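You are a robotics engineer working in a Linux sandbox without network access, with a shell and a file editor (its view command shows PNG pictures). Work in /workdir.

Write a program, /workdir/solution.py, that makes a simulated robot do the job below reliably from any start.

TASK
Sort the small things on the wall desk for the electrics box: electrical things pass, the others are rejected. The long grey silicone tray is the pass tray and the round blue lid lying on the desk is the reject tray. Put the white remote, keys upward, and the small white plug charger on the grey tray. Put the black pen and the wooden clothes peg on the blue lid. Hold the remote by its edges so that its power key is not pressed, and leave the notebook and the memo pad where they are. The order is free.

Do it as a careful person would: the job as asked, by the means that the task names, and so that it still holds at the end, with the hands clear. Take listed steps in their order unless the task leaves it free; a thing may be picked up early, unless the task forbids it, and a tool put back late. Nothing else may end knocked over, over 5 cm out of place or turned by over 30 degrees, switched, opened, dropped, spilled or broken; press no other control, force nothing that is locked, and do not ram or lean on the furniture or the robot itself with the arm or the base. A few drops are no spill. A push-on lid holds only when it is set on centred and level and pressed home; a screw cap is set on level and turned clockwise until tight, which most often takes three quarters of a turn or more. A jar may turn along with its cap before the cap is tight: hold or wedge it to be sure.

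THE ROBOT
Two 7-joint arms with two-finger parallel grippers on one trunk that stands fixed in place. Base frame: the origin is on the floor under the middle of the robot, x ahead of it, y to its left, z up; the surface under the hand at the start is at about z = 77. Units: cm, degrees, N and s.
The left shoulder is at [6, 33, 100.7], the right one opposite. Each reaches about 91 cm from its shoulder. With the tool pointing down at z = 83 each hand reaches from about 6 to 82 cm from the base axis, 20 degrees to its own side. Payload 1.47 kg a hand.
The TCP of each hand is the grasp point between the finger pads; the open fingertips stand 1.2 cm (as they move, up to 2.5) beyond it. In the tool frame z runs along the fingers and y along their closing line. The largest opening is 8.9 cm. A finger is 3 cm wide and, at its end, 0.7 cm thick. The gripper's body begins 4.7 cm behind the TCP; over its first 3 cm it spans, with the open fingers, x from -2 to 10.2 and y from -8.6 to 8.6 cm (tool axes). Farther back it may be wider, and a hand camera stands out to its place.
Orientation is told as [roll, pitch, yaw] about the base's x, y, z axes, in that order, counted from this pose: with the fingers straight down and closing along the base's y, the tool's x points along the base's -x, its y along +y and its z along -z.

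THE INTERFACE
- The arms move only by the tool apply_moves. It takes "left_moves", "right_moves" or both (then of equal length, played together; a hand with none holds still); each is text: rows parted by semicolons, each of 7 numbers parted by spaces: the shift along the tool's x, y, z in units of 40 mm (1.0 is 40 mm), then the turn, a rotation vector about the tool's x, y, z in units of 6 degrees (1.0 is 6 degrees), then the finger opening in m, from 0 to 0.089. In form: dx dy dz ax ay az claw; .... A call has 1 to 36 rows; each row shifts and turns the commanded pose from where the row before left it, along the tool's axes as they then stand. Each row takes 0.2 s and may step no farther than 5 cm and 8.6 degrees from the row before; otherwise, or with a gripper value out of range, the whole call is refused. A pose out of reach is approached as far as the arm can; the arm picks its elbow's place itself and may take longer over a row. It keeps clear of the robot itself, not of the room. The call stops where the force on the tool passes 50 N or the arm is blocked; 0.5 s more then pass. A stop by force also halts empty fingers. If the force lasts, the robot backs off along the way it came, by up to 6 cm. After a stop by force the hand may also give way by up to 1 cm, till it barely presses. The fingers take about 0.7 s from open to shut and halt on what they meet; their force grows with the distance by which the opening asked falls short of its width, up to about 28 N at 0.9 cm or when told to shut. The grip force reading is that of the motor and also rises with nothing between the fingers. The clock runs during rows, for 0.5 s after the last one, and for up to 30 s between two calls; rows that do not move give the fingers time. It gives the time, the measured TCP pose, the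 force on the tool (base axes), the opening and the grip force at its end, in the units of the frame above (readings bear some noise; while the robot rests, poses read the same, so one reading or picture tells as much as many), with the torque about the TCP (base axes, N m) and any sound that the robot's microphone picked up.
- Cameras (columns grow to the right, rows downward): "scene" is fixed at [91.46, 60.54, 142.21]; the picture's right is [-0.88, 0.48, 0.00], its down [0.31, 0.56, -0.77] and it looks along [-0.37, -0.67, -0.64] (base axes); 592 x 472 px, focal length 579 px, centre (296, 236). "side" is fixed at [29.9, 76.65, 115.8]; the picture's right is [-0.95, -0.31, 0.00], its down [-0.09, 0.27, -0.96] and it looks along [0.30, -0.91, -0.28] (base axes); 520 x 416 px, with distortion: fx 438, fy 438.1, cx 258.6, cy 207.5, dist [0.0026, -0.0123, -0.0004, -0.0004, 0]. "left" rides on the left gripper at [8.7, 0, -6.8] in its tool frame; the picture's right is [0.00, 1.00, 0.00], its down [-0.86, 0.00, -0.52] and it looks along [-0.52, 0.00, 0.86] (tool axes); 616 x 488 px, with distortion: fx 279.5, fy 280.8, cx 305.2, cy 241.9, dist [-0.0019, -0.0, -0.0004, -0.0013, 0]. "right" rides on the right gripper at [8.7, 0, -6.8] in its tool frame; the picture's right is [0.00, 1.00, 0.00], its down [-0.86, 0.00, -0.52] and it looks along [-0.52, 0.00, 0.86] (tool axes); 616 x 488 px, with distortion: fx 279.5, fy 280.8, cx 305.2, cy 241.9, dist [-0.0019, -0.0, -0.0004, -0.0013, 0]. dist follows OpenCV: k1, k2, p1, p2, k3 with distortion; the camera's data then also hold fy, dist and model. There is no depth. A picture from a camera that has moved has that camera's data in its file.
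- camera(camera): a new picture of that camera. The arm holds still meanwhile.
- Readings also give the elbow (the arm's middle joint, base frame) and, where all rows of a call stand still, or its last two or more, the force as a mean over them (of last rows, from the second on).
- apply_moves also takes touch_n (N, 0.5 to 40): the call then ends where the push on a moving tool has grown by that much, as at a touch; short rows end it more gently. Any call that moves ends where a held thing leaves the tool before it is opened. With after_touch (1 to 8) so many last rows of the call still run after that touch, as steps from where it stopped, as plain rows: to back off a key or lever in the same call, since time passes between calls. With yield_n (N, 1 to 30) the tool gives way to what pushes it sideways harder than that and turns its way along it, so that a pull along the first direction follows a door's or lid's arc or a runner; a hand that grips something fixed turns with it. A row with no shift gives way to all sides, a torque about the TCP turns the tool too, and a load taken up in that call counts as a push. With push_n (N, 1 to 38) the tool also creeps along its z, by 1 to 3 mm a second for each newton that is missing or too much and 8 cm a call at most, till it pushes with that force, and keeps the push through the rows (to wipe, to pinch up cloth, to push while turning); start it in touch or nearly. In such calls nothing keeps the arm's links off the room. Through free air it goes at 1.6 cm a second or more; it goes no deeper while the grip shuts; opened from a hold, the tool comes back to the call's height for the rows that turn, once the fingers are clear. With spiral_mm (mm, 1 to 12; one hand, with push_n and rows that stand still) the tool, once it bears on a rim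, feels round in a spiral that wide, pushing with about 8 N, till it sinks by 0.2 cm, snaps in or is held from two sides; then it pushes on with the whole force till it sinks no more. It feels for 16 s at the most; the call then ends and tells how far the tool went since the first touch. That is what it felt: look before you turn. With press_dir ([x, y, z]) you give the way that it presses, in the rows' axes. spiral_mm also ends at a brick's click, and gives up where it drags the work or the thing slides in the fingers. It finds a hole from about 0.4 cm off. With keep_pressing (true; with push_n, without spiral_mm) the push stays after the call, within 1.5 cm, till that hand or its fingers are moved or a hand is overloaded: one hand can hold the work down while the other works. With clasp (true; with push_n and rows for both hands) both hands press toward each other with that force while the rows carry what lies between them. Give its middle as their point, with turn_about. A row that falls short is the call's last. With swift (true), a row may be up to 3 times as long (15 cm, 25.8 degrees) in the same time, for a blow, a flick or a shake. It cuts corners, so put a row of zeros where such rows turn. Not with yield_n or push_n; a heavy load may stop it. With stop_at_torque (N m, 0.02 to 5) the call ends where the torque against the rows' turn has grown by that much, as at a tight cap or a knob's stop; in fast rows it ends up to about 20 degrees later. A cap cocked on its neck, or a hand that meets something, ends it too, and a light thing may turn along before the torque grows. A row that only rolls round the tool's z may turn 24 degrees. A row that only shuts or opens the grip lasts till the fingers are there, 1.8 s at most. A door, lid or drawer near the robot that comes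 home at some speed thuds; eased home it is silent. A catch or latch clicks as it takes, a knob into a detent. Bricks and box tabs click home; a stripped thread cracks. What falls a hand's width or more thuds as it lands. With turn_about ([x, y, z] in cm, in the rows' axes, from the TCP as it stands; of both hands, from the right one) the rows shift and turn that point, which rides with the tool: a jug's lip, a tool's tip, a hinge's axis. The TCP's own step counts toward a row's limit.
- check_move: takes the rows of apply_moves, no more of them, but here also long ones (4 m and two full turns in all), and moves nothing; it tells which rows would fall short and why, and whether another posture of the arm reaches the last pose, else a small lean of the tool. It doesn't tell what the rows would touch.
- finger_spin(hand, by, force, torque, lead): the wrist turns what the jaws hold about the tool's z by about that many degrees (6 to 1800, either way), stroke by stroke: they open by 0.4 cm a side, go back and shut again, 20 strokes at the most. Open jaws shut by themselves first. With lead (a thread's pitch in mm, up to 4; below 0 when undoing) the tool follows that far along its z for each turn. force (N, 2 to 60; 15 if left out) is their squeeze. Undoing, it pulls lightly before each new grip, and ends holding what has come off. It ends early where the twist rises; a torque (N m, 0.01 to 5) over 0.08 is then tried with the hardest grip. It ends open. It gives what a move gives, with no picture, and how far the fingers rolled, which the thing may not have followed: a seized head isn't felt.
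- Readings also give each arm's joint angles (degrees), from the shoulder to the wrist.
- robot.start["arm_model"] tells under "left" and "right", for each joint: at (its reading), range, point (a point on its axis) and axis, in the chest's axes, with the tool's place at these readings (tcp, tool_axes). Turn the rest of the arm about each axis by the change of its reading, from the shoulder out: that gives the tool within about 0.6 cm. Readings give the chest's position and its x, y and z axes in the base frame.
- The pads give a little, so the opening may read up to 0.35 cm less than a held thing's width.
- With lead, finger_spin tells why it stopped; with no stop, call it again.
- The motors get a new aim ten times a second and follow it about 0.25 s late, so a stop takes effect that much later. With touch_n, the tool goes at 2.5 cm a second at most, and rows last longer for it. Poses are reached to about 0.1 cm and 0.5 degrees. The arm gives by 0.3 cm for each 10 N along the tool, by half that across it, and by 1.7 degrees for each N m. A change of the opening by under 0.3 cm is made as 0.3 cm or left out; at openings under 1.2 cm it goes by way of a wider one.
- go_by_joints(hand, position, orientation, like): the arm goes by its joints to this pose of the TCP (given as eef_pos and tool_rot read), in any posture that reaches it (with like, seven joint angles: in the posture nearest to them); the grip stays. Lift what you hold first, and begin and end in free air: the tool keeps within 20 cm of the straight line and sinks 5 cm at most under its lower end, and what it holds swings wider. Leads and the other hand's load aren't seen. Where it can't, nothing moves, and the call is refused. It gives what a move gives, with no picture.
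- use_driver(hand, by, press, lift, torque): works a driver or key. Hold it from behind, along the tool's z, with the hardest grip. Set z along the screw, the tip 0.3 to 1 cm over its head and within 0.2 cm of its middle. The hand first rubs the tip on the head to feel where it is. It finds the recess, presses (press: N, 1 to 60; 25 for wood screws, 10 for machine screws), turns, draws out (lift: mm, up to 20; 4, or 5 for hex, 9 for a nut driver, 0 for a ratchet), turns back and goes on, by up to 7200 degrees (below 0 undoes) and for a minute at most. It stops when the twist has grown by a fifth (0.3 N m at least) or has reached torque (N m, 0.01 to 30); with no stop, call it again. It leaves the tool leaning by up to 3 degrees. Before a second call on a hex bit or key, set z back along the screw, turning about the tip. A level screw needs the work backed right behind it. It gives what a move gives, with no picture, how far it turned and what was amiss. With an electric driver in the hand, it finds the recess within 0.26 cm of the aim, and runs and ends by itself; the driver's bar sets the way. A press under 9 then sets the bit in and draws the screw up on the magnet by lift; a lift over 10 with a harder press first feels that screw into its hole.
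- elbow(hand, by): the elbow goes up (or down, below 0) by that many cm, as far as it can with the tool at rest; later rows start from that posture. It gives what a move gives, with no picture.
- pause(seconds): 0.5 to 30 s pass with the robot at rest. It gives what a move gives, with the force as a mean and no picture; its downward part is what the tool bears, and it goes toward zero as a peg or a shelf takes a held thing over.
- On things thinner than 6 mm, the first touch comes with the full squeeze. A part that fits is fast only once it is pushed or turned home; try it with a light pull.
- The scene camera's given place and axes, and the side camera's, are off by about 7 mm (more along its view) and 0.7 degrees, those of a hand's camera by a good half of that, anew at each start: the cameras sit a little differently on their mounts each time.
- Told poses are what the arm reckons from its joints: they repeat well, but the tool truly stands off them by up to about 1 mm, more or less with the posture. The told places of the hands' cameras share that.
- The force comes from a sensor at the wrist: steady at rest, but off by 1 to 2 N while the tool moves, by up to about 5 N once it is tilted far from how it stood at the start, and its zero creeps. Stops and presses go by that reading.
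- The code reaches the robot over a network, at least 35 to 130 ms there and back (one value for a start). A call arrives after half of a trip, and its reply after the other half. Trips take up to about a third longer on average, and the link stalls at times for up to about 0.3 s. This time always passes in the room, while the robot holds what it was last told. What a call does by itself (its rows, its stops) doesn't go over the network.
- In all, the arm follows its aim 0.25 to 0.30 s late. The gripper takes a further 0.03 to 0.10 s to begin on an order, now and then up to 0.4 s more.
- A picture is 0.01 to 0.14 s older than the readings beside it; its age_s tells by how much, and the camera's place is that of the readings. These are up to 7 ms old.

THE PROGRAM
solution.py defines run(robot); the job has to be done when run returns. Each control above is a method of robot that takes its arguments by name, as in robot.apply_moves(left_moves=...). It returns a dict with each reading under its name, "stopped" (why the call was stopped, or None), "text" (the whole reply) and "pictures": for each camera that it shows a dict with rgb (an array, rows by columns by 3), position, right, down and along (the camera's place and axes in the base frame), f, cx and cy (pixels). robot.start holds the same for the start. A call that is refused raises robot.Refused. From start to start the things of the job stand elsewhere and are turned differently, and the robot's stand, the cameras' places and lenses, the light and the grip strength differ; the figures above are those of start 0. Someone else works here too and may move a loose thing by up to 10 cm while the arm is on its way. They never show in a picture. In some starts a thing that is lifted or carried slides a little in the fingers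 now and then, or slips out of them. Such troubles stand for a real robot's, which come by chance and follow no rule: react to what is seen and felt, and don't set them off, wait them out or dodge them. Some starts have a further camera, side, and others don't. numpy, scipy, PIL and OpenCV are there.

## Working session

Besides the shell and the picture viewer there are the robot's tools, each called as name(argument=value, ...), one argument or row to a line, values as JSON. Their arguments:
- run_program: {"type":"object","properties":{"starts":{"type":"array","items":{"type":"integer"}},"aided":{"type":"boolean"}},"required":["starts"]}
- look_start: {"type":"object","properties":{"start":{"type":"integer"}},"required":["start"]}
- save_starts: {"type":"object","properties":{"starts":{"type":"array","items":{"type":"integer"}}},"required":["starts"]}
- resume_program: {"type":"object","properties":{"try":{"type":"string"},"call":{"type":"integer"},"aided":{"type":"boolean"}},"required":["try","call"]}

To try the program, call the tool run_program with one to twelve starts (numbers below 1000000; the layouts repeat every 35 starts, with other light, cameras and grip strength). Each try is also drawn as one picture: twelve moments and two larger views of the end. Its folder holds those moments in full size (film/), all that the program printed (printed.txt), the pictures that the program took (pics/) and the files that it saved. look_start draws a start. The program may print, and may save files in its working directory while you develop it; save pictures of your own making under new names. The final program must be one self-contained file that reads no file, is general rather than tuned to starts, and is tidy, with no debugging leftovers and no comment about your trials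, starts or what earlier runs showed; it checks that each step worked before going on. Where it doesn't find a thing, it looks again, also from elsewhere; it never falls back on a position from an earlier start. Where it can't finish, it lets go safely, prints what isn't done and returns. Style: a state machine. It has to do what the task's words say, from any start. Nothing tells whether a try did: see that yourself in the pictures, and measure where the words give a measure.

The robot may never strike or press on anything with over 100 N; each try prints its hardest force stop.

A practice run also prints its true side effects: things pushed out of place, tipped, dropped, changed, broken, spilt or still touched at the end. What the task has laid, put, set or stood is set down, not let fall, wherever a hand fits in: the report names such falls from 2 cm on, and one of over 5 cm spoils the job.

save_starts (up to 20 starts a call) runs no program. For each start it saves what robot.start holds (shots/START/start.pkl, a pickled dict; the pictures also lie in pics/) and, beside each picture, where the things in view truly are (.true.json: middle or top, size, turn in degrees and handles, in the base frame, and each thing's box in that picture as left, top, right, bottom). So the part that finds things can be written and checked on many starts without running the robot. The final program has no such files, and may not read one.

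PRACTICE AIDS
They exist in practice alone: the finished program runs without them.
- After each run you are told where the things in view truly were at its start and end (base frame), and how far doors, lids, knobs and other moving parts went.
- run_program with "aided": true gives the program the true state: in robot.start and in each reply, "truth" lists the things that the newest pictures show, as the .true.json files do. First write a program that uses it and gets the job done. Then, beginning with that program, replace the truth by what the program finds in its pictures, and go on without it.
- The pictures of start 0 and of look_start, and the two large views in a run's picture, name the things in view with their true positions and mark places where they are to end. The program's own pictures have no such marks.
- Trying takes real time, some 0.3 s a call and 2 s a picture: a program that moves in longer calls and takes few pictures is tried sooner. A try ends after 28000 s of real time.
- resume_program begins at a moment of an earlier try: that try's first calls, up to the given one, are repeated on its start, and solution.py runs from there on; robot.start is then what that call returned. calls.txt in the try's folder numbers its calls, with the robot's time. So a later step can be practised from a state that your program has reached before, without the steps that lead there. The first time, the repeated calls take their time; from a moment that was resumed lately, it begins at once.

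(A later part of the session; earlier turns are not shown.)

```bash
cd /workdir && ls && cat build.sh && wc -l src/*.py dev/*.py && cat src/a_model.py
```

```text
build.sh
dev
pics
runs
shots
solution.py
src
start0
#!/bin/sh
cd /workdir/src
if [ "$1" = final ]; then cat a_model.py b_vision.py c_plan.py d_hand.py e_job.py > ../solution.py
else cat a_model.py b_vision.py c_plan.py d_hand.py e_job.py ../dev/spy.py > ../solution.py; fi
cd /tmp && python -c "
import runpy;runpy.run_path('/workdir/solution.py')" && echo built
   323 src/a_model.py
   378 src/b_vision.py
   256 src/c_plan.py
    89 src/d_hand.py
   286 src/e_job.py
   310 dev/a_model_v1.py
   209 dev/b_vision_v1.py
    36 dev/base.py
    38 dev/c1.py
   240 dev/c_plan_v1.py
    71 dev/d_hand_v1.py
    10 dev/data.py
    98 dev/exp1.py
    26 dev/geo.py
    36 dev/m1.py
     7 dev/m2.py
    14 dev/mont.py
    30 dev/rp.py
     9 dev/s1.py
    20 dev/s2.py
    17 dev/s3.py
     7 dev/s4.py
   697 dev/sol_exp1.py
    53 dev/spy.py
     9 dev/t1.py
    14 dev/t2.py
    19 dev/t3.py
    13 dev/t4.py
    10 dev/t5.py
    12 dev/t6.py
    18 dev/tab.py
    27 dev/tp.py
    22 dev/v2.py
    18 dev/v3.py
    22 dev/v4.py
    19 dev/v5.py
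    23 dev/v6.py
    33 dev/v7.py
    29 dev/v8.py
    49 dev/vt.py
  3597 total
"""Sort the small things on the wall desk onto the pass tray and the reject lid.

Things are found by fitting their outlines to camera pictures, grasps are chosen
by a search over hand tilts against a model of the room, and a state machine
checks each step.  Lengths are in cm, angles in degrees, all in the base frame.
"""
import functools
import itertools
from collections import Counter
from dataclasses import dataclass, replace
from enum import Enum, auto

import cv2
import numpy as np
from scipy.spatial.transform import Rotation

# ---------------------------------------------------------------- the job

GOALS = {"pen": "lid", "peg": "lid", "remote": "tray", "charger": "tray"}
HANDS = ("left", "right")

DESK_Z = 77.0
DESK_DEPTH = 45.0
SHELF_Z = 131.0
SHELF_DEPTH = 24.0


@dataclass(frozen=True)
class Looks:
    """Colours are logarithmic: brightness, blue less red, green less both."""
    tint: tuple               # its colour less that of the desk
    leeway: tuple             # how far that may be off
    contrast: tuple           # weights by which it stands out from its ground by 1 or more
    needs: tuple              # least clearness of its outline, its faintest side and its marks
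    marks: tuple = ()         # x, z and y of a spot, and the y on each side where it is not
    glossy: bool = False      # a highlight may cover half its width


@dataclass(frozen=True)
class Shape:
    """A flat-lying thing as a block with rounded corners."""
    length: float
    width: float
    height: float
    looks: Looks = None
    corner: float = 0.1
    bevel: float = 0.0        # how far its rounded edges lie below its top
    floor: float = 0.0        # height of the inner floor, if it has a rim
    rim: float = 0.0          # width of that rim
    prongs: float = 0.0       # length of what stands out ahead of the block


KEY = tuple((x, 2.1, y, -1.6, 1.6) for x in (-0.9, -0.1) for y in (-0.4, 0.4))
NOTCH = tuple((x, 0.9, y, -0.58, 0.58) for x in (-3.0, -2.5, -2.0) for y in (-0.17, 0.17))
PRONGS = tuple((x, 1.2, side * y, side * 0.3, side * 1.5)
               for x in (2.8, 3.2, 3.6) for y in (0.78, 0.9, 1.02) for side in (-1, 1))

BLUE = Looks((-0.2, 1.25, -0.12), (0.5, 0.4, 0.1), (0, 2, 0), (0.55, 0.2, 0))
SILICONE = Looks((0.25, 0.33, 0.02), (0.4, 0.15, 0.05), (0, 5.5, 0), (0.57, -1, 0))
COVER = Looks((0.45, 0.2, 0.05), (0.45, 0.12, 0.05), (1.7, 4, 9), (0.58, 0, 0))
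PAPER = Looks((0.62, 0.13, 0.06), (0.4, 0.09, 0.04), (8, 0, 5), (0.68, 0.25, 0))
KEYED = Looks((0.65, 0.3, 0.02), (0.5, 0.14, 0.04), (4, 2, -1.3), (0.68, 0.1, 0.4), KEY)
PRONGED = Looks((0.6, 0.31, 0.02), (0.45, 0.13, 0.04), (3, 1.5, -1), (0.8, 0.55, 0.08), PRONGS)
BLACK = Looks((-0.9, 0.28, 0), (0.7, 0.25, 0.08), (-1.6, -1.4, 0), (0.74, 0.4, 0), glossy=True)
WOOD = Looks((0.17, -0.12, 0.07), (0.5, 0.17, 0.05), (0, -4, 8), (0.53, 0.1, 0.3), NOTCH)

SHAPES = {
    "lid": Shape(14.5, 14.5, 0.9, BLUE, corner=7.25, bevel=0.1),
    "tray": Shape(29.6, 14.0, 1.2, SILICONE, floor=0.6, rim=0.9),
    "notebook": Shape(27.0, 19.0, 1.2, COVER),
    "memo": Shape(12.5, 9.0, 0.8, PAPER),
    "remote": Shape(15.0, 4.8, 1.9, KEYED, corner=0.7, bevel=0.25),
    "charger": Shape(4.5, 3.6, 2.4, PRONGED, corner=0.5, bevel=0.25, prongs=1.7),
    "pen": Shape(13.2, 1.0, 1.0, BLACK, bevel=0.35),
    "peg": Shape(7.2, 1.45, 1.0, WOOD),
}
TUMBLED = {
    "charger": [Shape(4.5, 2.4, 3.6, replace(PRONGED, needs=(0.8, 0.6, 0)), 0.3, 0.4, prongs=1.7)],
    "peg": [Shape(7.2, 1.0, 1.3, replace(WOOD, needs=(0.6, 0.4, 0), marks=()))],
}
SUPPORTS = ("lid", "tray", "notebook", "memo")
TUB = Shape(14.4, 14.4, 13.5, corner=7.2)

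# ---------------------------------------------------------------- geometry

FINGERS_DOWN = np.diag([1.0, -1.0, -1.0])
READING_ZERO = np.diag([-1.0, 1.0, -1.0])
UP = np.array([0.0, 0.0, 1.0])


def heading(yaw):
    """The level unit vector (x, y) for a yaw."""
    yaw = np.radians(yaw)
    return np.stack([np.cos(yaw), np.sin(yaw)], -1)


def bearing(vector):
    return np.degrees(np.arctan2(vector[..., 1], vector[..., 0]))


def wrap(angle, period=360.0):
    return (angle + period / 2) % period - period / 2


def turned(points, yaw):
    """Points (x, y) turned about the vertical."""
    return points[..., :1] * heading(yaw) + points[..., 1:2] * heading(yaw + 90)


def with_z(points, z):
    z = np.broadcast_to(z, points.shape[:-1])
    return np.concatenate([points, z[..., None]], -1)


def grid(*values):
    """All combinations of the given values, one a row."""
    return np.stack(np.meshgrid(*values, indexing="ij"), -1).reshape(-1, len(values)).astype(float)


def span(limit, step):
    """Values from -limit to limit."""
    count = int(round(limit / step))
    return np.arange(-count, count + 1) * step


def tool_axes(poses):
    """The tool's axes as columns.  A pose is x, y, z, yaw, pitch, roll: the yaw
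    points to the hand's camera, and a pitch swings the fingers that way."""
    poses = np.asarray(poses, float)
    angles = (poses[..., [3, 5, 4]] * [1, 1, -1]).reshape(-1, 3)
    axes = Rotation.from_euler("ZXY", angles, degrees=True).as_matrix() @ FINGERS_DOWN
    return axes.reshape(poses.shape[:-1] + (3, 3))


def carried(points, poses):
    """Tool-frame points in the base frame, for one pose or many."""
    return points @ np.swapaxes(tool_axes(poses), -1, -2) + poses[..., None, :3]


def shifted(poses, shift):
    poses = np.array(poses, float)
    poses[..., :3] += shift
    return poses


def backed(poses, distance):
    """The pose drawn back along the fingers."""
    return shifted(poses, -distance * tool_axes(poses)[..., 2])


@dataclass(frozen=True)
class Thing:
    """Where a thing lies: its middle, its underside and the way its head points."""
    name: str
    shape: Shape
    xy: np.ndarray
    z: float
    yaw: float
    error: float              # how far from there it may be

    @property
    def top(self):
        return self.z + self.shape.height

    @property
    def seat(self):
        """The height at which other things rest on it."""
        return self.z + (self.shape.floor or self.shape.height)

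    def local(self, points):
        return turned(points[..., :2] - self.xy, -self.yaw)

    def distance(self, points):
        """Level distance of points from the outline, negative inside."""
        shape = self.shape
        half = np.array([shape.length + shape.prongs, shape.width]) / 2 - shape.corner
        beyond = np.abs(self.local(points) - [shape.prongs / 2, 0]) - half
        return (np.linalg.norm(np.maximum(beyond, 0), axis=-1)
                + np.minimum(beyond.max(-1), 0) - shape.corner)

    def footprint(self):
        return self.xy + turned(footprint(self.shape), self.yaw)


def footprint(shape):
    """Points over a thing's underside, in its own frame."""
    ends = -shape.length / 2, shape.length / 2 + shape.prongs
    return grid(np.linspace(*ends, 2 + int(shape.length)), np.linspace(-0.5, 0.5, 3) * shape.width)


@dataclass(frozen=True)
class Wall:
    """The line where the desk meets the wall; the yaw points into the wall."""
    yaw: float
    offset: float

    def distance(self, points):
        return self.offset - points[..., :2] @ heading(self.yaw)


class Room:
    """What is known of the desk and the things on it."""

    def __init__(self):
        self.wall = None
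        self.things = {}
        self.fallen = set()

    def others(self, name):
        return [thing for thing in self.things.values() if thing.name != name]

    def support(self, name, xy):
        """The height on which the named thing rests at that place."""
        below = SUPPORTS[:SUPPORTS.index(name)] if name in SUPPORTS else SUPPORTS
        height = np.full(xy.shape[:-1], DESK_Z)
        if name == "memo" or name in GOALS:
            for thing in self.others(name):
                if thing.name in below:
                    height = np.where(thing.distance(xy) < 0, np.maximum(height, thing.seat), height)
        return height

    def clearance(self, points, radii=0.0, ignore=None):
        """For each set of balls, the least level distance to anything as high as they."""
        radii = np.broadcast_to(radii, points.shape[:-1])
        low = points[..., 2] - radii
        to_wall = self.wall.distance(points)
        room = to_wall - np.where(points[..., 2] + radii > SHELF_Z, SHELF_DEPTH, 0)
        room[low < DESK_Z] = -1.0
        for thing in self.others(ignore):
            near = low < thing.top
            gap = thing.distance(points[near])
            if thing.shape.rim:
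                over_floor = low[near] > thing.z + thing.shape.floor
                gap = np.where(over_floor, np.maximum(gap, -gap - thing.shape.rim), gap)
            room[near] = np.minimum(room[near], gap)
        return (room - radii).min(-1)


# ---------------------------------------------------------------- the hand

WIDE_OPEN = 8.9
FINGER_HALF = 1.5
LINK = 5.5                    # the links on which the fingers swing
WRIST_BACK, WRIST_ASIDE, WRIST_RADIUS = 24.7, 7.6, 8.0
ARM_LENGTH = 64.85            # from the shoulder to the wrist, stretched
WRIST_LIMIT = 160.0
CAMERA_PLACE = np.array([8.7, 0.0, -6.8])
CAMERA_AIM = np.array([-0.52, 0.0, 0.854])


def link_angle(gap):
    return np.arcsin((gap / 2 - 0.9) / LINK)


def finger_reach(gap):
    """How far the fingertips stand beyond the tool's point at an opening."""
    return 1.2 + LINK * (np.cos(link_angle(gap)) - np.cos(link_angle(WIDE_OPEN)))


def finger_points(gap):
    """Points on both fingers, in the tool frame."""
    across = np.linspace(-FINGER_HALF, FINGER_HALF, 5)
    profile = [(0, 0), (0.7, 0), (0, -0.8), (0.75, -0.8), (0, -1.7), (1.35, -1.7), (1.4, -3.2)]
    return np.array([(x, side * (gap / 2 + y), finger_reach(gap) + z)
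                     for x in across for side in (-1, 1) for y, z in profile])


def body_points(gap):
    """The corners of the knuckles, the housing, the camera and the flange."""
    swing = link_angle(gap) + np.radians(23)
    knuckle = 4.07 + 5.2 * np.sin(swing), -9.9 + 5.2 * np.cos(swing)
    quarter = [(0.8, *knuckle), (1.5, gap / 2 + 2.0, finger_reach(gap) - 5.0), (2.0, 0, -4.7),
               (2.0, 4.6, -4.7), (1.8, 5.3, -6.0), (2.4, 5.2, -10.0), (3.0, 4.6, -15.0),
               (1.2, 5.5, -17.5), (2.7, 2.7, -22.0), (2.7, 2.7, -29.0), (3.8, 0, -29.0)]
    half = [(-5.6, 1.8, -8.2), (-5.6, 1.8, -13.0), (10.3, 1.6, -6.3), (11.0, 1.6, -9.5),
            (7.2, 1.6, -7.0)]
    half += [(side * x, y, z) for x, y, z in quarter for side in (-1, 1)]
    return np.array([(x, side * y, z) for x, y, z in half for side in (-1, 1)])


class Arm:
    """What one arm can reach, and the room that its hand takes up."""

    def __init__(self, name, start):
        model = start["arm_model"][name]
        self.name = name
        self.shoulder = (np.array(start["chest position"])
                         + np.array(model["point"][0]) @ np.array(start["chest axes"]))
        self.wrist_sign = -np.sign(np.dot(model["axis"][6], model["tool_axes"][2]))

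    def wrist(self, poses):
        """Where the wrist stands when it is as near to the shoulder as it can be."""
        along = tool_axes(poses)[..., 2]
        hub = poses[..., :3] - WRIST_BACK * along
        aside = self.shoulder - hub
        aside -= along * np.sum(aside * along, -1, keepdims=True)
        return hub + WRIST_ASIDE * aside / np.linalg.norm(aside, axis=-1, keepdims=True)

    def slack(self, poses):
        """How much farther the arm could stretch at these poses."""
        return ARM_LENGTH - np.linalg.norm(self.wrist(poses) - self.shoulder, axis=-1)

    def twist(self, poses):
        """How far the hand is turned from the middle of its wrist's range."""
        return poses[..., 3] - bearing(poses[..., :3] - self.shoulder)

    def unwound(self, poses, near=0.0):
        """The same poses, with the yaw counted so that the twist is nearest to `near`."""
        poses = np.array(poses, float)
        poses[..., 3] -= 360 * np.round((self.twist(poses) - near) / 360)
        return poses

    def clearance(self, room, poses, gap, ignore=None):
        fingers = room.clearance(carried(finger_points(gap), poses), 0.0, ignore)
        body = room.clearance(carried(body_points(gap), poses), 0.3)
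        wrist = room.clearance(self.wrist(poses)[..., None, :], WRIST_RADIUS)
        return np.minimum(fingers, np.minimum(body, wrist))

    def strain(self, poses):
        """A cost for poses near the arm's limits; infinite beyond them."""
        slack, twist = self.slack(poses), np.abs(self.twist(poses))
        cost = 0.5 * np.maximum(3.0 - slack, 0) ** 2 + 0.02 * np.maximum(twist - 90, 0)
        return np.where((slack > 0.3) & (twist < WRIST_LIMIT), cost, np.inf)
```

```bash
cd /workdir && cat src/b_vision.py
```

```text
# ---------------------------------------------------------------- seeing

COLOUR_AXES = np.float32([[1 / 3, 1 / 3, 1 / 3], [-1, 0, 1], [-0.5, 1, -0.5]])
MOUNT_SHIFTS = grid(span(1.2, 0.1), span(1.2, 0.1), span(2.2, 0.2))
HOUSING_SLOPE = 0.72          # from there down a hand's camera sees its own housing
SIDE_PROBES = 8
COARSEST = 0.4                # the largest pixel on the desk that is of any use
FINE_ENOUGH = 0.25            # and the largest by which things are told apart


def pick(image, columns, rows):
    return cv2.remap(image, np.ascontiguousarray(columns), np.ascontiguousarray(rows),
                     cv2.INTER_LINEAR, borderValue=(np.nan,) * 4)


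def average(values, unseen=0.0):
    """The mean along the last axis, with a stand-in for what can't be seen."""
    return np.nan_to_num(values, nan=unseen).mean(-1)


class View:
    """A picture in log colours; what can't be seen in it is not a number."""

    def __init__(self, picture):
        self.lens = np.array([[picture["f"], 0, picture["cx"]],
                              [0, picture.get("fy", picture["f"]), picture["cy"]], [0, 0, 1]])
        self.axes = np.array([picture["right"], picture["down"], picture["along"]])
        self.position = np.array(picture["position"], float)
        self.desk_colour = None
        rgb = cv2.undistort(picture["rgb"], self.lens, np.array(picture.get("dist", [0.0] * 5)))
        rgb = cv2.GaussianBlur(rgb.astype(np.float32), (0, 0), 1.0)
        self.logs = np.log(rgb + 8) @ COLOUR_AXES.T
        self.glare = rgb.min(-1) > 245
        self.logs[:2] = self.logs[-2:] = self.logs[:, :2] = self.logs[:, -2:] = np.nan

    def pixels(self, points):
        image = (points - self.position) @ (self.lens @ self.axes).T
        return (image[..., :2] / np.maximum(image[..., 2:], 0.5)).astype(np.float32)

    def hide(self, points):
        """Blanks out the convex body with these corners."""
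        points = points[(points - self.position) @ self.axes[2] > 0.5]
        if len(points):
            mask = np.zeros(self.logs.shape[:2], np.uint8)
            cv2.fillConvexPoly(mask, cv2.convexHull(self.pixels(points).astype(np.int32)), 1)
            self.logs[cv2.dilate(mask, np.ones((7, 7))) > 0] = np.nan

    def colours(self, points):
        pixels = self.pixels(points).reshape(-1, points.shape[-2], 2)
        return pick(self.logs, pixels[..., 0], pixels[..., 1]).reshape(points.shape)

    def grain(self, xy):
        """The size of a pixel at those points on the desk."""
        way = with_z(xy, DESK_Z) - self.position
        return np.sum(way ** 2, -1) / np.abs(way[..., 2]) / self.lens[0, 0]

    def desk_points(self, wall, step):
        """The points of a grid over the desk that show well."""
        xy = self.position[:2] + grid(span(75, step), span(75, step))
        height, width = self.logs.shape[:2]
        columns, rows = np.clip(self.pixels(with_z(xy, DESK_Z + 1)), 0, [width - 1, height - 1]).T
        keep = np.isfinite(self.logs[rows.astype(int), columns.astype(int), 0])
        if wall:
            keep &= np.abs(wall.distance(xy) - DESK_DEPTH / 2) < DESK_DEPTH / 2
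        return xy[keep & (self.grain(xy) < COARSEST)]


class Mount:
    """Learns from the outlines of its own fingers how a hand's camera truly sits."""

    def __init__(self):
        self.evidence = -0.01 * np.sum((MOUNT_SHIFTS * [1, 1, 0.5]) ** 2, 1)

    def view(self, picture, pose, gap):
        """The picture from the camera's true place, with the fingers blanked out."""
        view = View(picture)
        tip = np.array([0, gap / 2, finger_reach(gap)])
        outline = tip + [(1.5, 0.8, -1.5), (1.5, 0.7, 0), (1.5, 0, 0), (-1.5, 0, 0), (-1.5, 0, -3)]
        links = np.vstack([tip + grid((-1.6, 1.6), (0.3, 2.3), (-3.4,)),
                           grid((-1.6, 1.6), (0.5, 7.0), (-6.5,))])
        finger = finger_points(gap)
        mirrors = np.array([[1, 1, 1], [1, -1, 1]])
        if gap > 5.5:
            for mirror in mirrors:
                self.weigh(view, carried(outline * mirror, pose))
        view.position += MOUNT_SHIFTS[self.evidence.argmax()] @ view.axes
        for mirror, part in itertools.product(mirrors, (finger[finger[:, 1] > 0], links)):
            view.hide(carried(part * mirror, pose))
        view.logs[int(view.lens[1, 2] + HOUSING_SLOPE * view.lens[1, 1]):] = np.nan
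        return view

    def weigh(self, view, corners):
        for start, end in zip(corners, corners[1:]):
            along = view.pixels(end) - view.pixels(start)
            across = along[::-1] * np.float32([2, -2]) / np.linalg.norm(along)
            edge = np.linspace(start, end, 7)[1:-1] - (MOUNT_SHIFTS @ view.axes)[:, None]
            one, other = (pick(view.logs, *np.moveaxis(view.pixels(edge) + step, -1, 0))
                          for step in (across, -across))
            self.evidence += average(np.tanh(np.linalg.norm((one - other) * [3, 1.2, 1.4], axis=-1)))


@dataclass(frozen=True)
class Sighting:
    thing: Thing
    outline: float            # how clear the part of its outline is that shows
    faintest: float           # the same for its least clear side
    marks: float
    shown: float              # the share of its outline that shows
    whole: bool               # some of each side shows

    @property
    def merit(self):
        return self.outline + 0.3 * self.faintest + 0.5 * self.marks + 0.2 * self.shown

    @property
    def clear(self):
        """Whether all that shows of its outline is as it should be."""
        outline, faintest, _ = self.thing.shape.looks.needs
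        return self.outline > outline and self.faintest > faintest

    def convinces(self, expected):
        """Less is asked of a thing that is seen where it was expected."""
        outline, _, marks = self.thing.shape.looks.needs
        if expected:
            return self.shown > 0.55 and self.outline > 0.65 * outline and self.marks >= 0.4 * marks
        return self.clear and self.whole and self.shown > 0.7 and self.marks >= marks


class Finder:
    """Fits one shape to one view.  A place is x, y, z and yaw."""

    def __init__(self, view, room, name, shape):
        self.view, self.room, self.name, self.shape = view, room, name, shape
        self.reach = float(np.clip(0.25 * shape.width, 0.55, 1.4))
        self.round = 2 * shape.corner >= shape.width
        self.turn = 0.0 if self.round else np.degrees(2 / np.hypot(shape.length, shape.width))
        self.outline = self.rim()
        likeness = np.ones(view.logs.shape[:2], np.float32)
        if view.desk_colour is not None:
            off = view.logs - np.float32(view.desk_colour + shape.looks.tint)
            likeness = 1 / (1 + (0.5 * np.sum((off / np.float32(shape.looks.leeway)) ** 2, -1)) ** 2)
        contrast = view.logs @ np.float32(shape.looks.contrast)
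        self.image = np.dstack([contrast, likeness, view.logs[..., 0],
                                np.where(view.glare, np.float32(np.nan), contrast)])

    def sample(self, places, points):
        """Contrast, likeness, brightness and contrast out of glare at points of the
        shape, for each place."""
        lens = self.view.lens @ self.view.axes
        along = heading(places[:, 3])
        columns = [along @ lens[:, :2].T, along @ [lens[:, 1], -lens[:, 0]],
                   np.broadcast_to(lens[:, 2], (len(places), 3)),
                   (places[:, :3] - self.view.position) @ lens.T]
        matrices = np.stack(columns, -1).swapaxes(0, 1).astype(np.float32)
        u, v, w = matrices @ np.vstack([points.T, np.ones(len(points))]).astype(np.float32)
        w = np.maximum(w, 0.5)
        return pick(self.image, u / w, v / w)

    def rim(self):
        """Points round the shape's outline, side by side, and the way out at each."""
        half = np.array([self.shape.length, self.shape.width]) / 2
        along = np.linspace(-1, 1, 2 * SIDE_PROBES + 1)[1::2]
        box = half * np.vstack([turned(grid([1], along), yaw) for yaw in (0, 90, 180, 270)])
        core = np.clip(box, self.shape.corner - half, half - self.shape.corner)
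        outward = (box - core) / np.linalg.norm(box - core, axis=1, keepdims=True)
        return core + self.shape.corner * outward, outward

    def steps(self, places, reach, strictness):
        """How clearly the shape's edge shows at each point of its outline, from -1 to 1.
        With strictness, an edge counts only as far as the colour within is right."""
        shape, (edge, outward) = self.shape, self.outline
        inset = min(reach, 0.28 * shape.width)
        core = np.array([shape.length, shape.width]) / 2 - inset
        inside, outside = np.clip(edge - inset * outward, -core, core), edge + reach * outward
        top = shape.height - shape.bevel
        rings = [with_z(outside, top), with_z(outside, shape.bevel), with_z(inside, top)]
        if shape.looks.glossy:
            rings.append(with_z(inside * [1, -1], top))
        high, low, *insides = np.split(self.sample(places, np.vstack(rings)), len(rings), axis=1)
        camera = turned(self.view.position[:2] - places[:, :2], -places[:, 3])
        facing = camera @ outward.T > np.sum(edge * outward, 1)
        ground = np.where(facing, low[..., 3], high[..., 3])
        return np.max([np.tanh(inside[..., 0] - ground) * (1 - strictness * (1 - inside[..., 1]))
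                       for inside in insides], 0)

    def marks(self, places):
        """How clearly the shape's marks show, from 0 to 1, at each place."""
        points = [(x, y, z) for x, z, *across in self.shape.looks.marks for y in across]
        if not points:
            return np.zeros(len(places))
        values = self.sample(places, np.array(points))[..., 2].reshape(len(places), -1, 3)
        return average(np.tanh(np.abs(values[..., 0] - np.median(values, -1)) / 0.3), 0.05)

    def seeds(self, xy):
        """The most promising places on a coarse grid, apart from each other."""
        if not len(xy):
            return []
        count = 1 if self.round else int(180 / (1.3 * self.reach * self.turn))
        points = np.repeat(with_z(xy, self.room.support(self.name, xy)), count, 0)
        places = np.column_stack([points, np.tile(np.arange(count) * 180 / count, len(xy))])
        scores = [average(self.steps(part, self.reach, 1.0), 0.3)
                  for part in np.array_split(places, len(places) // 4000 + 1)]
        seeds = []
        for place in places[np.argsort(-np.concatenate(scores))[:600]]:
            if len(seeds) < 10 and all(np.linalg.norm(place[:2] - seed[:2]) > 2.5 * self.reach
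                                       or abs(wrap(place[3] - seed[3], 180)) > 40 for seed in seeds):
                seeds.append(place)
        return seeds

    def fit(self, place):
        """The sighting at the best place near this one."""
        grain = self.view.grain(place[:2])
        moves = grid(span(1, 0.5), span(1, 0.5), [0], np.unique(self.turn * span(1, 0.5)))
        for step in self.reach * 0.6 ** np.arange(7):
            places = place + step * moves
            steps = self.steps(places, max(step, 2 * grain, 0.2), 0.3)
            place = places[average(steps, 0.55).argmax()]
            place[2] = self.room.support(self.name, place[:2])
        both = place + [[0, 0, 0, 0], [0, 0, 0, 180]]
        marks = self.marks(both)
        place = both[marks.argmax()]
        sides = self.steps(place[None], max(2.5 * grain, 0.35), 0.6).reshape(4, -1)
        counts, sums = np.isfinite(sides).sum(1), np.nansum(sides, 1)
        shown = max(counts.sum(), 1) / sides.size
        faintest = np.min(sums / np.maximum(counts, 1), where=counts > 2, initial=1.0)
        error = 3 * grain + 4 * (1 - shown) ** 2
        return Sighting(Thing(self.name, self.shape, place[:2], place[2], place[3], error),
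                        sums.sum() / sides.size / shown, faintest, marks.max(), shown,
                        counts.min() > 2)


def wall_steps(view, lines, pivot, reach):
    """How clearly the brown desk gives way to the grey wall at points along each of
    the lines (yaw, offset), and the grain there."""
    inward, along = heading(lines[:, :1]), heading(lines[:, :1] + 90)
    xy = lines[:, 1:, None] * inward + (along @ pivot + span(50, 2.5))[..., None] * along
    grain = view.grain(xy)
    reach = np.clip(2.5 * grain, reach, 2.0)[..., None]
    desk, foot, wall = (view.colours(with_z(xy + beyond * inward, DESK_Z))[..., 1]
                        for beyond in (-reach, reach, reach + 3))
    steps = np.tanh((np.minimum(foot, wall) - desk) / 0.25)
    return np.where(grain < 1.0, np.maximum(steps, -0.2), np.nan), grain


def find_tub(view, room):
    """The tall white tub, by the blue band round its foot, or None."""
    xy = view.desk_points(room.wall, 1.0)
    xy = xy[room.things["lid"].distance(xy) > 0]
    if not len(xy):
        return None
    around = heading(bearing(view.position[:2] - xy)[:, None] + span(50, 10))
    desk, band, low, high = (view.colours(with_z(xy[:, None] + radius * around, DESK_Z + z))[..., 1]
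                             for radius, z in ((7.4, 0), (6.2, 1.5), (6.4, 4.2), (6.6, 8)))
    scores = average(np.tanh(np.minimum((band - np.fmax(low, high)) / 0.3, (low - desk) / 0.1)))
    if scores.max() < 0.42:
        return None
    middle = xy[scores > scores.max() - 0.05].mean(0)
    return Thing("tub", TUB, middle, DESK_Z, 0.0, 4 * view.grain(middle))


def corners(thing):
    """Points whose hull holds a thing."""
    shape = thing.shape
    if 2 * shape.corner >= shape.width:
        outline = thing.xy + shape.corner * heading(np.arange(0, 360, 20))
    else:
        outline = thing.footprint()
    return np.vstack([with_z(outline, thing.z), with_z(outline, thing.top)])


class Sight:
    """Keeps the room up to date from the cameras' pictures."""

    def __init__(self, room):
        self.room = room
        self.samples = {name: np.empty((0, 5)) for name in HANDS}
        self.pivot = self.lines = self.line_evidence = None

    def orient(self, views, fixed_views):
        """Finds the lid, and in the hands' views the wall behind it.  Tells whether it has."""
        lids = []
        for view in views + fixed_views:
            finder = Finder(view, self.room, "lid", SHAPES["lid"])
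            fits = [finder.fit(place) for place in finder.seeds(view.desk_points(None, 1.8))]
            lids += [fit.thing for fit in fits if fit.outline > 0.8 and fit.shown > 0.55]
        if not lids:
            return False
        lid = min(lids, key=lambda thing: thing.error)
        lines = grid(bearing(lid.xy) + span(90, 2), np.arange(6, DESK_DEPTH - 8))
        lines[:, 1] += heading(lines[:, 0]) @ lid.xy
        evidence = sum(np.nansum(wall_steps(view, lines, lid.xy, 1.5)[0], 1) for view in views)
        if evidence.max() < 10:
            return False
        self.room.things["lid"] = lid
        self.room.wall = Wall(*lines[evidence.argmax()])
        self.pivot = lid.xy
        self.lines = grid(self.room.wall.yaw + span(4, 0.2),
                          self.room.wall.distance(lid.xy) + span(3, 0.1))
        self.lines[:, 1] += heading(self.lines[:, 0]) @ lid.xy
        self.line_evidence = np.zeros(len(self.lines))
        return True

    def take_bearings(self, camera, view):
        """Refines the wall and the tub, and samples the desk's colour."""
        room = self.room
        steps, grain = wall_steps(view, self.lines, self.pivot, 0.25)
        seen = np.isfinite(steps).mean(0) > 0.9
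        self.line_evidence += np.nansum((steps / grain ** 2)[:, seen], 1)
        if self.line_evidence.any():
            room.wall = Wall(*self.lines[self.line_evidence.argmax()])
        tub = find_tub(view, room)
        if tub:
            self.accept(tub)
        if "tub" in room.things:
            view.hide(corners(room.things["tub"]))
        xy = view.desk_points(room.wall, 2.0)
        if len(xy):
            samples = np.hstack([xy, view.colours(with_z(xy, DESK_Z))])
            self.samples[camera] = np.vstack([self.samples[camera], samples])

    def desk_colour(self, camera):
        """The colour of the bare desk in a camera's pictures, or None."""
        samples = self.samples[camera]
        for thing in self.room.things.values():
            samples = samples[thing.distance(samples) > 1.5]
        return np.nanmedian(samples[:, 2:], 0) if len(samples) > 20 else None

    def study(self, camera, view, names, sought):
        """Tells which of the named things a view shows.  Those that are sought, or
        gone from their place, are looked for all over it."""
        self.take_bearings(camera, view)
        seen = set()
        for name in names:
            view.desk_colour = self.desk_colour(camera)
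            shapes = [SHAPES[name]] + (TUMBLED.get(name, []) if name in self.room.fallen else [])
            found = [pair for shape in shapes for pair in self.candidates(view, name, shape, sought)]
            if found:
                self.accept(max(found, key=lambda pair: pair[0])[1])
                seen.add(name)
        return seen

    def accept(self, thing):
        known = self.room.things.get(thing.name)
        if (known is None or thing.error < max(1.3 * known.error, 0.45)
                or np.linalg.norm(thing.xy - known.xy) > 1.5 * (thing.error + known.error)):
            self.room.things[thing.name] = thing

    def candidates(self, view, name, shape, sought):
        """Where a thing of this shape may lie, each with its merit."""
        finder, known = Finder(view, self.room, name, shape), self.room.things.get(name)
        fits, search = [], name in sought
        if known and known.error < 2 and view.grain(known.xy) < FINE_ENOUGH:
            fit = finder.fit(np.array([*known.xy, known.z, known.yaw]))
            if fit.shown > 0.25:
                fits.append(fit)
                search = not (fit.convinces(False) if fit.whole else fit.clear)
        if search:
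            xy = view.desk_points(self.room.wall, 1.3 * finder.reach)
            fits += [finder.fit(place) for place in finder.seeds(xy[view.grain(xy) < FINE_ENOUGH])]
        for fit in fits:
            off = np.linalg.norm(fit.thing.xy - known.xy) if known else np.inf
            expected = known is not None and off < known.error + 1.0 and known.error < 2
            if fit.convinces(expected) and self.plausible(fit, off):
                yield fit.merit + 0.15 * expected, fit.thing

    def plausible(self, fit, off):
        """Rules out the parts, edges and shadows of other things."""
        thing = fit.thing
        axis = thing.xy + span(0.45, 0.09)[:, None] * thing.shape.length * heading(thing.yaw)
        for other in self.room.others(thing.name):
            if other.name not in SUPPORTS and thing.name in GOALS and other.distance(thing.xy) < 0:
                return False
            beside = np.abs(other.distance(axis) + other.shape.rim / 2) < 1.0 + other.shape.rim / 2
            if thing.shape.width < 2 and off > 1.5 and fit.marks < 0.5 and beside.mean() > 0.65:
                return False
        return True
```

```bash
cd /workdir && cat src/c_plan.py src/d_hand.py
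```

```text
# ---------------------------------------------------------------- planning

HOVER = 6.0                   # how far back from a grasp the hand stops to look
TIP_CLEAR = 0.1               # fingertips above the support while they shut
LEAST_ROOM = 0.15
SAG = 1.0                     # how far a carried thing may slide down in the fingers
TRUNK_ROOM = 36.0             # the hand keeps that far from the robot's middle
PAD_POINTS = grid(np.linspace(-FINGER_HALF, FINGER_HALF, 16), -np.arange(0.05, 3.0, 0.1))


@dataclass(frozen=True)
class Grip:
    """A way to take a thing between the fingers."""
    margins: tuple            # opening beyond the thing to come down with, the roomiest first
    shifts: tuple             # (place along the thing, cost)
    rolls: tuple = (0, -5, 5, -10, 10)
    by_ends: bool = False
    cost: float = 0.0

    def width(self, shape):
        return shape.length + shape.prongs if self.by_ends else shape.width


GRIPS = {
    "pen": [Grip((1.8, 1.0), ((0, 0), (-1.2, 1.5), (1.2, 1.5), (-2.4, 5), (2.4, 5)))],
    "peg": [Grip((1.8, 1.0), ((0.8, 0), (0, 0.5), (1.8, 0.7), (-1.2, 2.0)),
                 rolls=(0, -5, 5, -10, 10, -15, 15)),
            Grip((1.7,), ((0, 0),), rolls=(0,), by_ends=True, cost=3.5)],
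    "remote": [Grip((2.0, 0.9), ((0, 0), (-1.0, 3), (1.0, 3)), rolls=(0,))],
    "charger": [Grip((2.4, 1.1), ((0, 0), (-0.8, 1.5), (0.8, 1.5))),
                Grip((2.2,), ((0.85, 0),), by_ends=True, cost=6.0)],
}


@dataclass(frozen=True)
class Grasp:
    arm: Arm
    thing: Thing
    pose: np.ndarray
    width: float
    opening: float
    sink: float               # how far a rolled hand comes down as it shuts
    footing: float            # the height on which the fingertips come down
    cost: float

    def moved_to(self, spots):
        """The hand's poses that put the held thing at spots (x, y, z, yaw)."""
        turn = spots[..., 3] - self.thing.yaw
        poses = np.broadcast_to(self.pose, spots.shape[:-1] + (6,)).copy()
        poses[..., :2] = spots[..., :2] + turned(self.pose[:2] - self.thing.xy, turn)
        poses[..., 2] += spots[..., 2] - self.thing.z - self.sink
        poses[..., 3] += turn
        return self.arm.unwound(poses)

    def held(self, points):
        """Points of the thing as it lay, in the tool frame."""
        return (points + self.sink * UP - self.pose[:3]) @ tool_axes(self.pose)

    def thing_at(self, pose, error):
        """The held thing, with the hand at that pose."""
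        foot = carried(self.held(np.append(self.thing.xy, self.thing.z)[None]), pose)[0]
        return replace(self.thing, xy=foot[:2], z=foot[2], error=error,
                       yaw=self.thing.yaw + pose[3] - self.pose[3])


def crowding(clearance, wanted):
    """A cost for having less room than wanted; infinite for too little."""
    lack = np.maximum(1 - clearance / wanted, 0)
    return np.where(clearance > LEAST_ROOM, 6.0 * lack ** 2, np.inf)


@functools.lru_cache(maxsize=None)
def stance(width, height, opening, pitch, roll):
    """For a tilt of the hand at yaw 0: the tool's point from the middle of the
    gripped patch's foot, the sink, and the smaller of the two pads' patches."""
    pose = np.array([0, 0, 0, 0, pitch, roll], float)
    lowest = [carried(finger_points(gap), pose)[:, 2].min() for gap in (opening, width)]
    level = TIP_CLEAR - min(lowest)
    sink = max(lowest[1] - lowest[0], 0.0)
    patches, middles = [], []
    for side in (-1, 1):
        pad = carried(np.insert(PAD_POINTS + [0, finger_reach(width)], 1, side * width / 2, 1), pose)
        weight = np.clip((0.9 * height - (pad[:, 2] + level - sink)) / 0.1, 1e-9, 1)
        patches.append(0.02 * weight.sum())
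        middles.append(weight @ pad[:, :2] / weight.sum())
    return np.append(-np.mean(middles, 0), level), sink, min(patches)


def footings(room, thing):
    """Heights on which the fingertips may come down round a thing, each with the thing
    as it then lies and a cost: its own, and the tops of what it lies by or leans on."""
    yield thing.z, thing, 0.0
    for other in room.others(thing.name):
        gap = other.distance(thing.footprint()).min()
        if other.name in SUPPORTS and other.top > thing.z + 0.1 and gap < 2.0:
            leans = gap < -0.3 and other.seat > thing.z + 0.1
            yield other.top, replace(thing, z=other.seat) if leans else thing, 4.0


def grasps(room, arm, thing):
    """Every feasible grasp of a thing by one arm."""
    found = []
    for (footing, lying, extra), grip in itertools.product(footings(room, thing), GRIPS[thing.name]):
        width = grip.width(thing.shape)
        for rank, margin in enumerate(grip.margins):
            opening, rows = min(width + margin, WIDE_OPEN), []
            for pitch, roll in itertools.product(range(-35, 60, 5), grip.rolls):
                offset, sink, patch = stance(width, round(lying.top - footing, 1), opening, pitch, roll)
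                if patch < 0.06:
                    continue
                cost = extra + grip.cost + rank + (pitch / 25) ** 2 + (roll / 9) ** 2 + 0.1 / patch
                for flip, (shift, penalty) in itertools.product((0, 180), grip.shifts):
                    yaw = thing.yaw + 90 * grip.by_ends + flip
                    xy = thing.xy + shift * heading(thing.yaw) + turned(offset, yaw)
                    rows.append((*xy, footing + offset[2], yaw, pitch, roll, sink, cost + penalty))
            rows = np.array(rows).reshape(-1, 8)
            if not len(rows):
                continue
            poses, costs = arm.unwound(rows[:, :6]), rows[:, 7]
            costs += np.maximum(arm.strain(poses), arm.strain(shifted(poses, 3 * UP)))
            keep = np.isfinite(costs)
            poses, sinks, costs = poses[keep], rows[keep, 6], costs[keep]
            if not len(poses):
                continue
            costs += crowding(np.min([arm.clearance(room, backed(poses, back), opening, thing.name)
                                      for back in (0, 0.7, 2.5, HOVER)], 0), 0.9)
            found += [Grasp(arm, lying, pose, width, opening, sink, footing, cost)
                      for pose, sink, cost in zip(poses, sinks, costs) if np.isfinite(cost)]
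    return found


def underside(shape, spots):
    """A shape's footprint at each of several spots (x, y, yaw)."""
    return spots[:, None, :2] + turned(footprint(shape), spots[:, None, -1])


def tray_spots(room, thing):
    """Free places (x, y, z, yaw) for a thing on its tray, and a cost for each."""
    tray = room.things[GOALS[thing.name]]
    yaws = np.arange(0, 360, 10.0)
    if tray.name == "lid":
        across = {"pen": (0, -1.5, 1.5), "peg": (-3.4, 3.4)}[thing.name]
        local = grid((0, -0.8, 0.8) if thing.name == "peg" else (0,), across, yaws)
        spots = np.column_stack([tray.xy + turned(local, local[:, 2]), local[:, 2]])
        costs = 0.3 * np.abs(local[:, 0]) + 2.0 * (np.abs(local[:, 1]) - abs(across[0]))
    else:
        inward = tray.yaw + 180 * (abs(wrap(tray.yaw - room.wall.yaw)) > 90)
        local = grid(span(10.5, 1.5), span(1.5, 1.5), yaws)
        spots = np.column_stack([tray.xy + turned(local, inward), inward + local[:, 2]])
        along = {"remote": -3.0, "charger": 9.0}[thing.name]
        inside = -tray.distance(underside(thing.shape, spots)).max(-1) - tray.shape.rim
        costs = (0.25 * np.abs(local[:, 0] - along) + 0.4 * np.abs(local[:, 1])
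                 + np.where(room.wall.distance(spots) < DESK_DEPTH - 6, 0, np.inf)
                 + crowding(inside - 0.4, 2.5))
    outline = underside(thing.shape, spots)
    gaps = [other.distance(outline).min(-1) for other in room.others(thing.name) if other is not tray]
    costs += crowding(np.min(gaps + [room.wall.distance(outline).min(-1)], 0) - 0.3, 2.0)
    keep = np.isfinite(costs)
    return np.insert(spots[keep], 2, tray.seat, axis=1), costs[keep]


def best_spot(room, grasp, spots, costs):
    """The cheapest of the spots for a held thing, with its cost; None if it can't reach any."""
    if not len(spots):
        return None, np.inf
    arm, poses = grasp.arm, grasp.moved_to(spots)
    costs = costs + np.maximum(arm.strain(poses), arm.strain(shifted(poses, 3 * UP)))
    costs += np.abs(poses[:, 3] - grasp.pose[3]) / 150
    order = np.argsort(costs)[:120]
    poses = shifted(poses[order], (0.05 + grasp.sink) * UP)
    room_left = np.min([arm.clearance(room, backed(poses, back), grasp.opening, grasp.thing.name)
                        for back in (0, 2.5, HOVER)], 0)
    costs = costs[order] + crowding(room_left, 1.2)
    return (spots[order[costs.argmin()]], costs.min()) if np.isfinite(costs.min()) else (None, np.inf)


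def best_transfer(room, candidates, spots, costs):
    """The grasp and the spot that are cheapest together, or two Nones."""
    best, least = (None, None), np.inf
    for grasp in sorted(candidates, key=lambda grasp: grasp.cost):
        if grasp.cost + costs.min(initial=np.inf) >= least:
            break
        spot, cost = best_spot(room, grasp, spots, costs)
        if grasp.cost + cost < least:
            best, least = (grasp, spot), grasp.cost + cost
    return best


def between(start, end, step):
    """Poses from after `start` up to `end`, in steps short enough for one row."""
    change = end - start
    count = max(np.linalg.norm(change[:3]) / step, np.abs(change[3:]).sum() / (2.7 * step), 1)
    return np.linspace(start, end, int(np.ceil(count - 1e-6)) + 1)[1:]


def trace(start, stops, step):
    return np.concatenate([between(a, b, step) for a, b in zip([start, *stops], stops)])


def route(room, arm, start, end, gap, floor, grasp=None):
    """Stops of a free way between two poses whose middle part keeps the tool's point at
    `floor` or higher, or None.  With a grasp, its thing rides along, low over the desk."""
    ignore = grasp.thing.name if grasp else None
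    load = grasp.held(with_z(grasp.thing.footprint(), grasp.thing.z - SAG)) if grasp else None

    def margins(poses):
        """How far each pose is within each of the limits."""
        limits = [arm.clearance(room, poses, gap, ignore) - 2.0, arm.slack(poses) - 0.8,
                  np.linalg.norm(poses[:, :2], axis=1) - TRUNK_ROOM, 185 - np.abs(arm.twist(poses))]
        if grasp:
            limits += [room.clearance(carried(load, poses), 0.0, ignore) - 1.5,
                       DESK_DEPTH - 8 - room.wall.distance(poses)]
        return np.array(limits)

    def drawn_in(pose, height, pull):
        inward = heading(bearing(arm.shoulder - pose[:3])) - heading(room.wall.yaw)
        inward *= pull / np.linalg.norm(inward)
        return shifted(pose, [*inward, max(height - pose[2], 0)])

    allowed = np.minimum(margins(np.array([start, end])).min(1) - 0.1, 0)
    ways = []
    for lift, first, last in itertools.product((0, 1, 2, 5, 10, 16), *[(0, 3, 8, 16)] * 2):
        out, back = drawn_in(start, floor + lift, first), drawn_in(end, floor + lift, last)
        cost = (4 if grasp else 1) * lift + first + last
        ways.append((cost, [out, back, end]))
        ways.append((cost + 6, [out, np.append(out[:3], end[3:]), back, end]))
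        ways.append((cost + 6, [out, np.append(back[:3], start[3:]), back, end]))
    for _, stops in sorted(ways, key=lambda way: way[0]):
        if (margins(trace(start, stops, 1.5)).min(1) >= allowed).all():
            return stops
    return None


def lookouts(room, arm, xy, distance):
    """Poses from which a hand's camera sees a point on the desk from that far, with costs."""
    angles = grid(np.arange(-180, 180, 15), np.arange(0, 61, 10), (0,))
    poses = np.column_stack([np.zeros((len(angles), 3)), angles])
    axes = tool_axes(poses)
    aim = axes @ (CAMERA_AIM + [0.15, 0, 0])
    aim /= np.linalg.norm(aim, axis=1, keepdims=True)
    poses[:, :3] = np.append(xy, DESK_Z) - distance * aim - axes @ CAMERA_PLACE
    poses = arm.unwound(poses)
    costs = arm.strain(poses) + crowding(arm.clearance(room, poses, WIDE_OPEN) - 2.0, 3.0)
    costs += 12 * (1 + aim[:, 2]) + np.abs(arm.twist(poses)) / 60
    keep = (np.isfinite(costs) & (poses[:, 2] > DESK_Z + 9)
            & (np.linalg.norm(poses[:, :2], axis=1) > TRUNK_ROOM))
    return zip(poses[keep], costs[keep])


def parking(room, arm):
    """A pose in front of the arm's shoulder, out of the other arm's way."""
    outward = np.sign(arm.shoulder[1]) * np.array([8.0, 3.0, -2.0])
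    poses = shifted(np.zeros((3, 6)), arm.shoulder + grid((22,), outward, (5,)))
    return poses[np.argmax(np.minimum(arm.clearance(room, poses, WIDE_OPEN), 4.0))]


# ---------------------------------------------------------------- the robot

ROW_SHIFT, ROW_TURN, MOST_ROWS = 4.0, 6.0, 36


class Trouble(Exception):
    """A step did not go as planned."""


class Hand:
    """Drives one arm and keeps its latest readings."""

    def __init__(self, robot, name):
        self.robot = robot
        self.name = name
        self.arm = Arm(name, robot.start)
        self.mount = Mount()
        self.readings = robot.start
        self.opening = WIDE_OPEN

    def read(self, what):
        return np.array(self.readings[f"{self.name}_{what}"], float)

    @property
    def gap(self):
        return float(self.read("finger_gap"))

    @property
    def holds(self):
        return self.opening == 0 and self.gap > 0.45

    @property
    def pose(self):
        axes = Rotation.from_euler("xyz", self.read("tool_rot"), degrees=True).as_matrix()
        turn = Rotation.from_matrix(axes @ READING_ZERO @ FINGERS_DOWN)
        yaw, roll, pitch = turn.as_euler("ZXY", degrees=True)
        twist = self.arm.wrist_sign * self.read("joint angles")[6]
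        return self.arm.unwound([*self.read("eef_pos"), yaw, -pitch, roll], twist)

    def is_at(self, pose, distance, angle):
        miss = self.pose - pose
        return np.linalg.norm(miss[:3]) < distance and np.abs(wrap(miss[3:])).max() < angle

    def view(self, reply=None):
        """What the hand's camera shows, in a reply or in a new picture."""
        reply = reply or self.robot.camera(camera=self.name)
        return self.mount.view(reply["pictures"][self.name], self.pose, self.gap)

    def rows(self, poses):
        poses = np.vstack([self.pose, poses])
        axes = tool_axes(poses)
        inverse = np.swapaxes(axes[:-1], 1, 2)
        shifts = (inverse @ np.diff(poses[:, :3], axis=0)[..., None])[..., 0]
        turns = Rotation.from_matrix(inverse @ axes[1:]).as_rotvec(degrees=True)
        rows = np.column_stack([shifts / ROW_SHIFT, turns / ROW_TURN])
        return "; ".join(" ".join(f"{value:.5f}" for value in (*row, self.opening / 100))
                         for row in rows)

    def follow(self, poses, **options):
        """Goes through the poses, one a row.  Tells why it was stopped, if it was."""
        for first in range(0, len(poses), MOST_ROWS):
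            moves = {f"{self.name}_moves": self.rows(poses[first:first + MOST_ROWS])}
            self.readings = self.robot.apply_moves(**moves, **options)
            if self.readings["stopped"]:
                return self.readings["stopped"]
        return None

    def go(self, stops, step=3.0):
        """Goes through the stops and makes sure that it has arrived."""
        for way in (stops, stops[-1:]):
            poses = trace(self.pose, way, step)
            stopped = self.follow(np.vstack([poses, poses[-1]]))
            if stopped:
                raise Trouble(f"the {self.name} hand was {stopped.split(';')[0]}")
            if self.is_at(stops[-1], 0.35, 2.0):
                return
        raise Trouble(f"the {self.name} hand fell short of its aim")

    def feel(self, quick, depth, force):
        """Goes to a pose, then creeps down from it.  Tells whether it touched something."""
        poses = np.vstack([between(self.pose, quick, 0.5),
                           between(quick, shifted(quick, -depth * UP), 0.08)])
        return bool(self.follow(poses, touch_n=force))

    def set_fingers(self, opening, rise=0.0):
        self.opening = opening
        self.follow(np.linspace(self.pose, shifted(self.pose, rise * UP), 4)[[1, 2, 3, 3]])
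```

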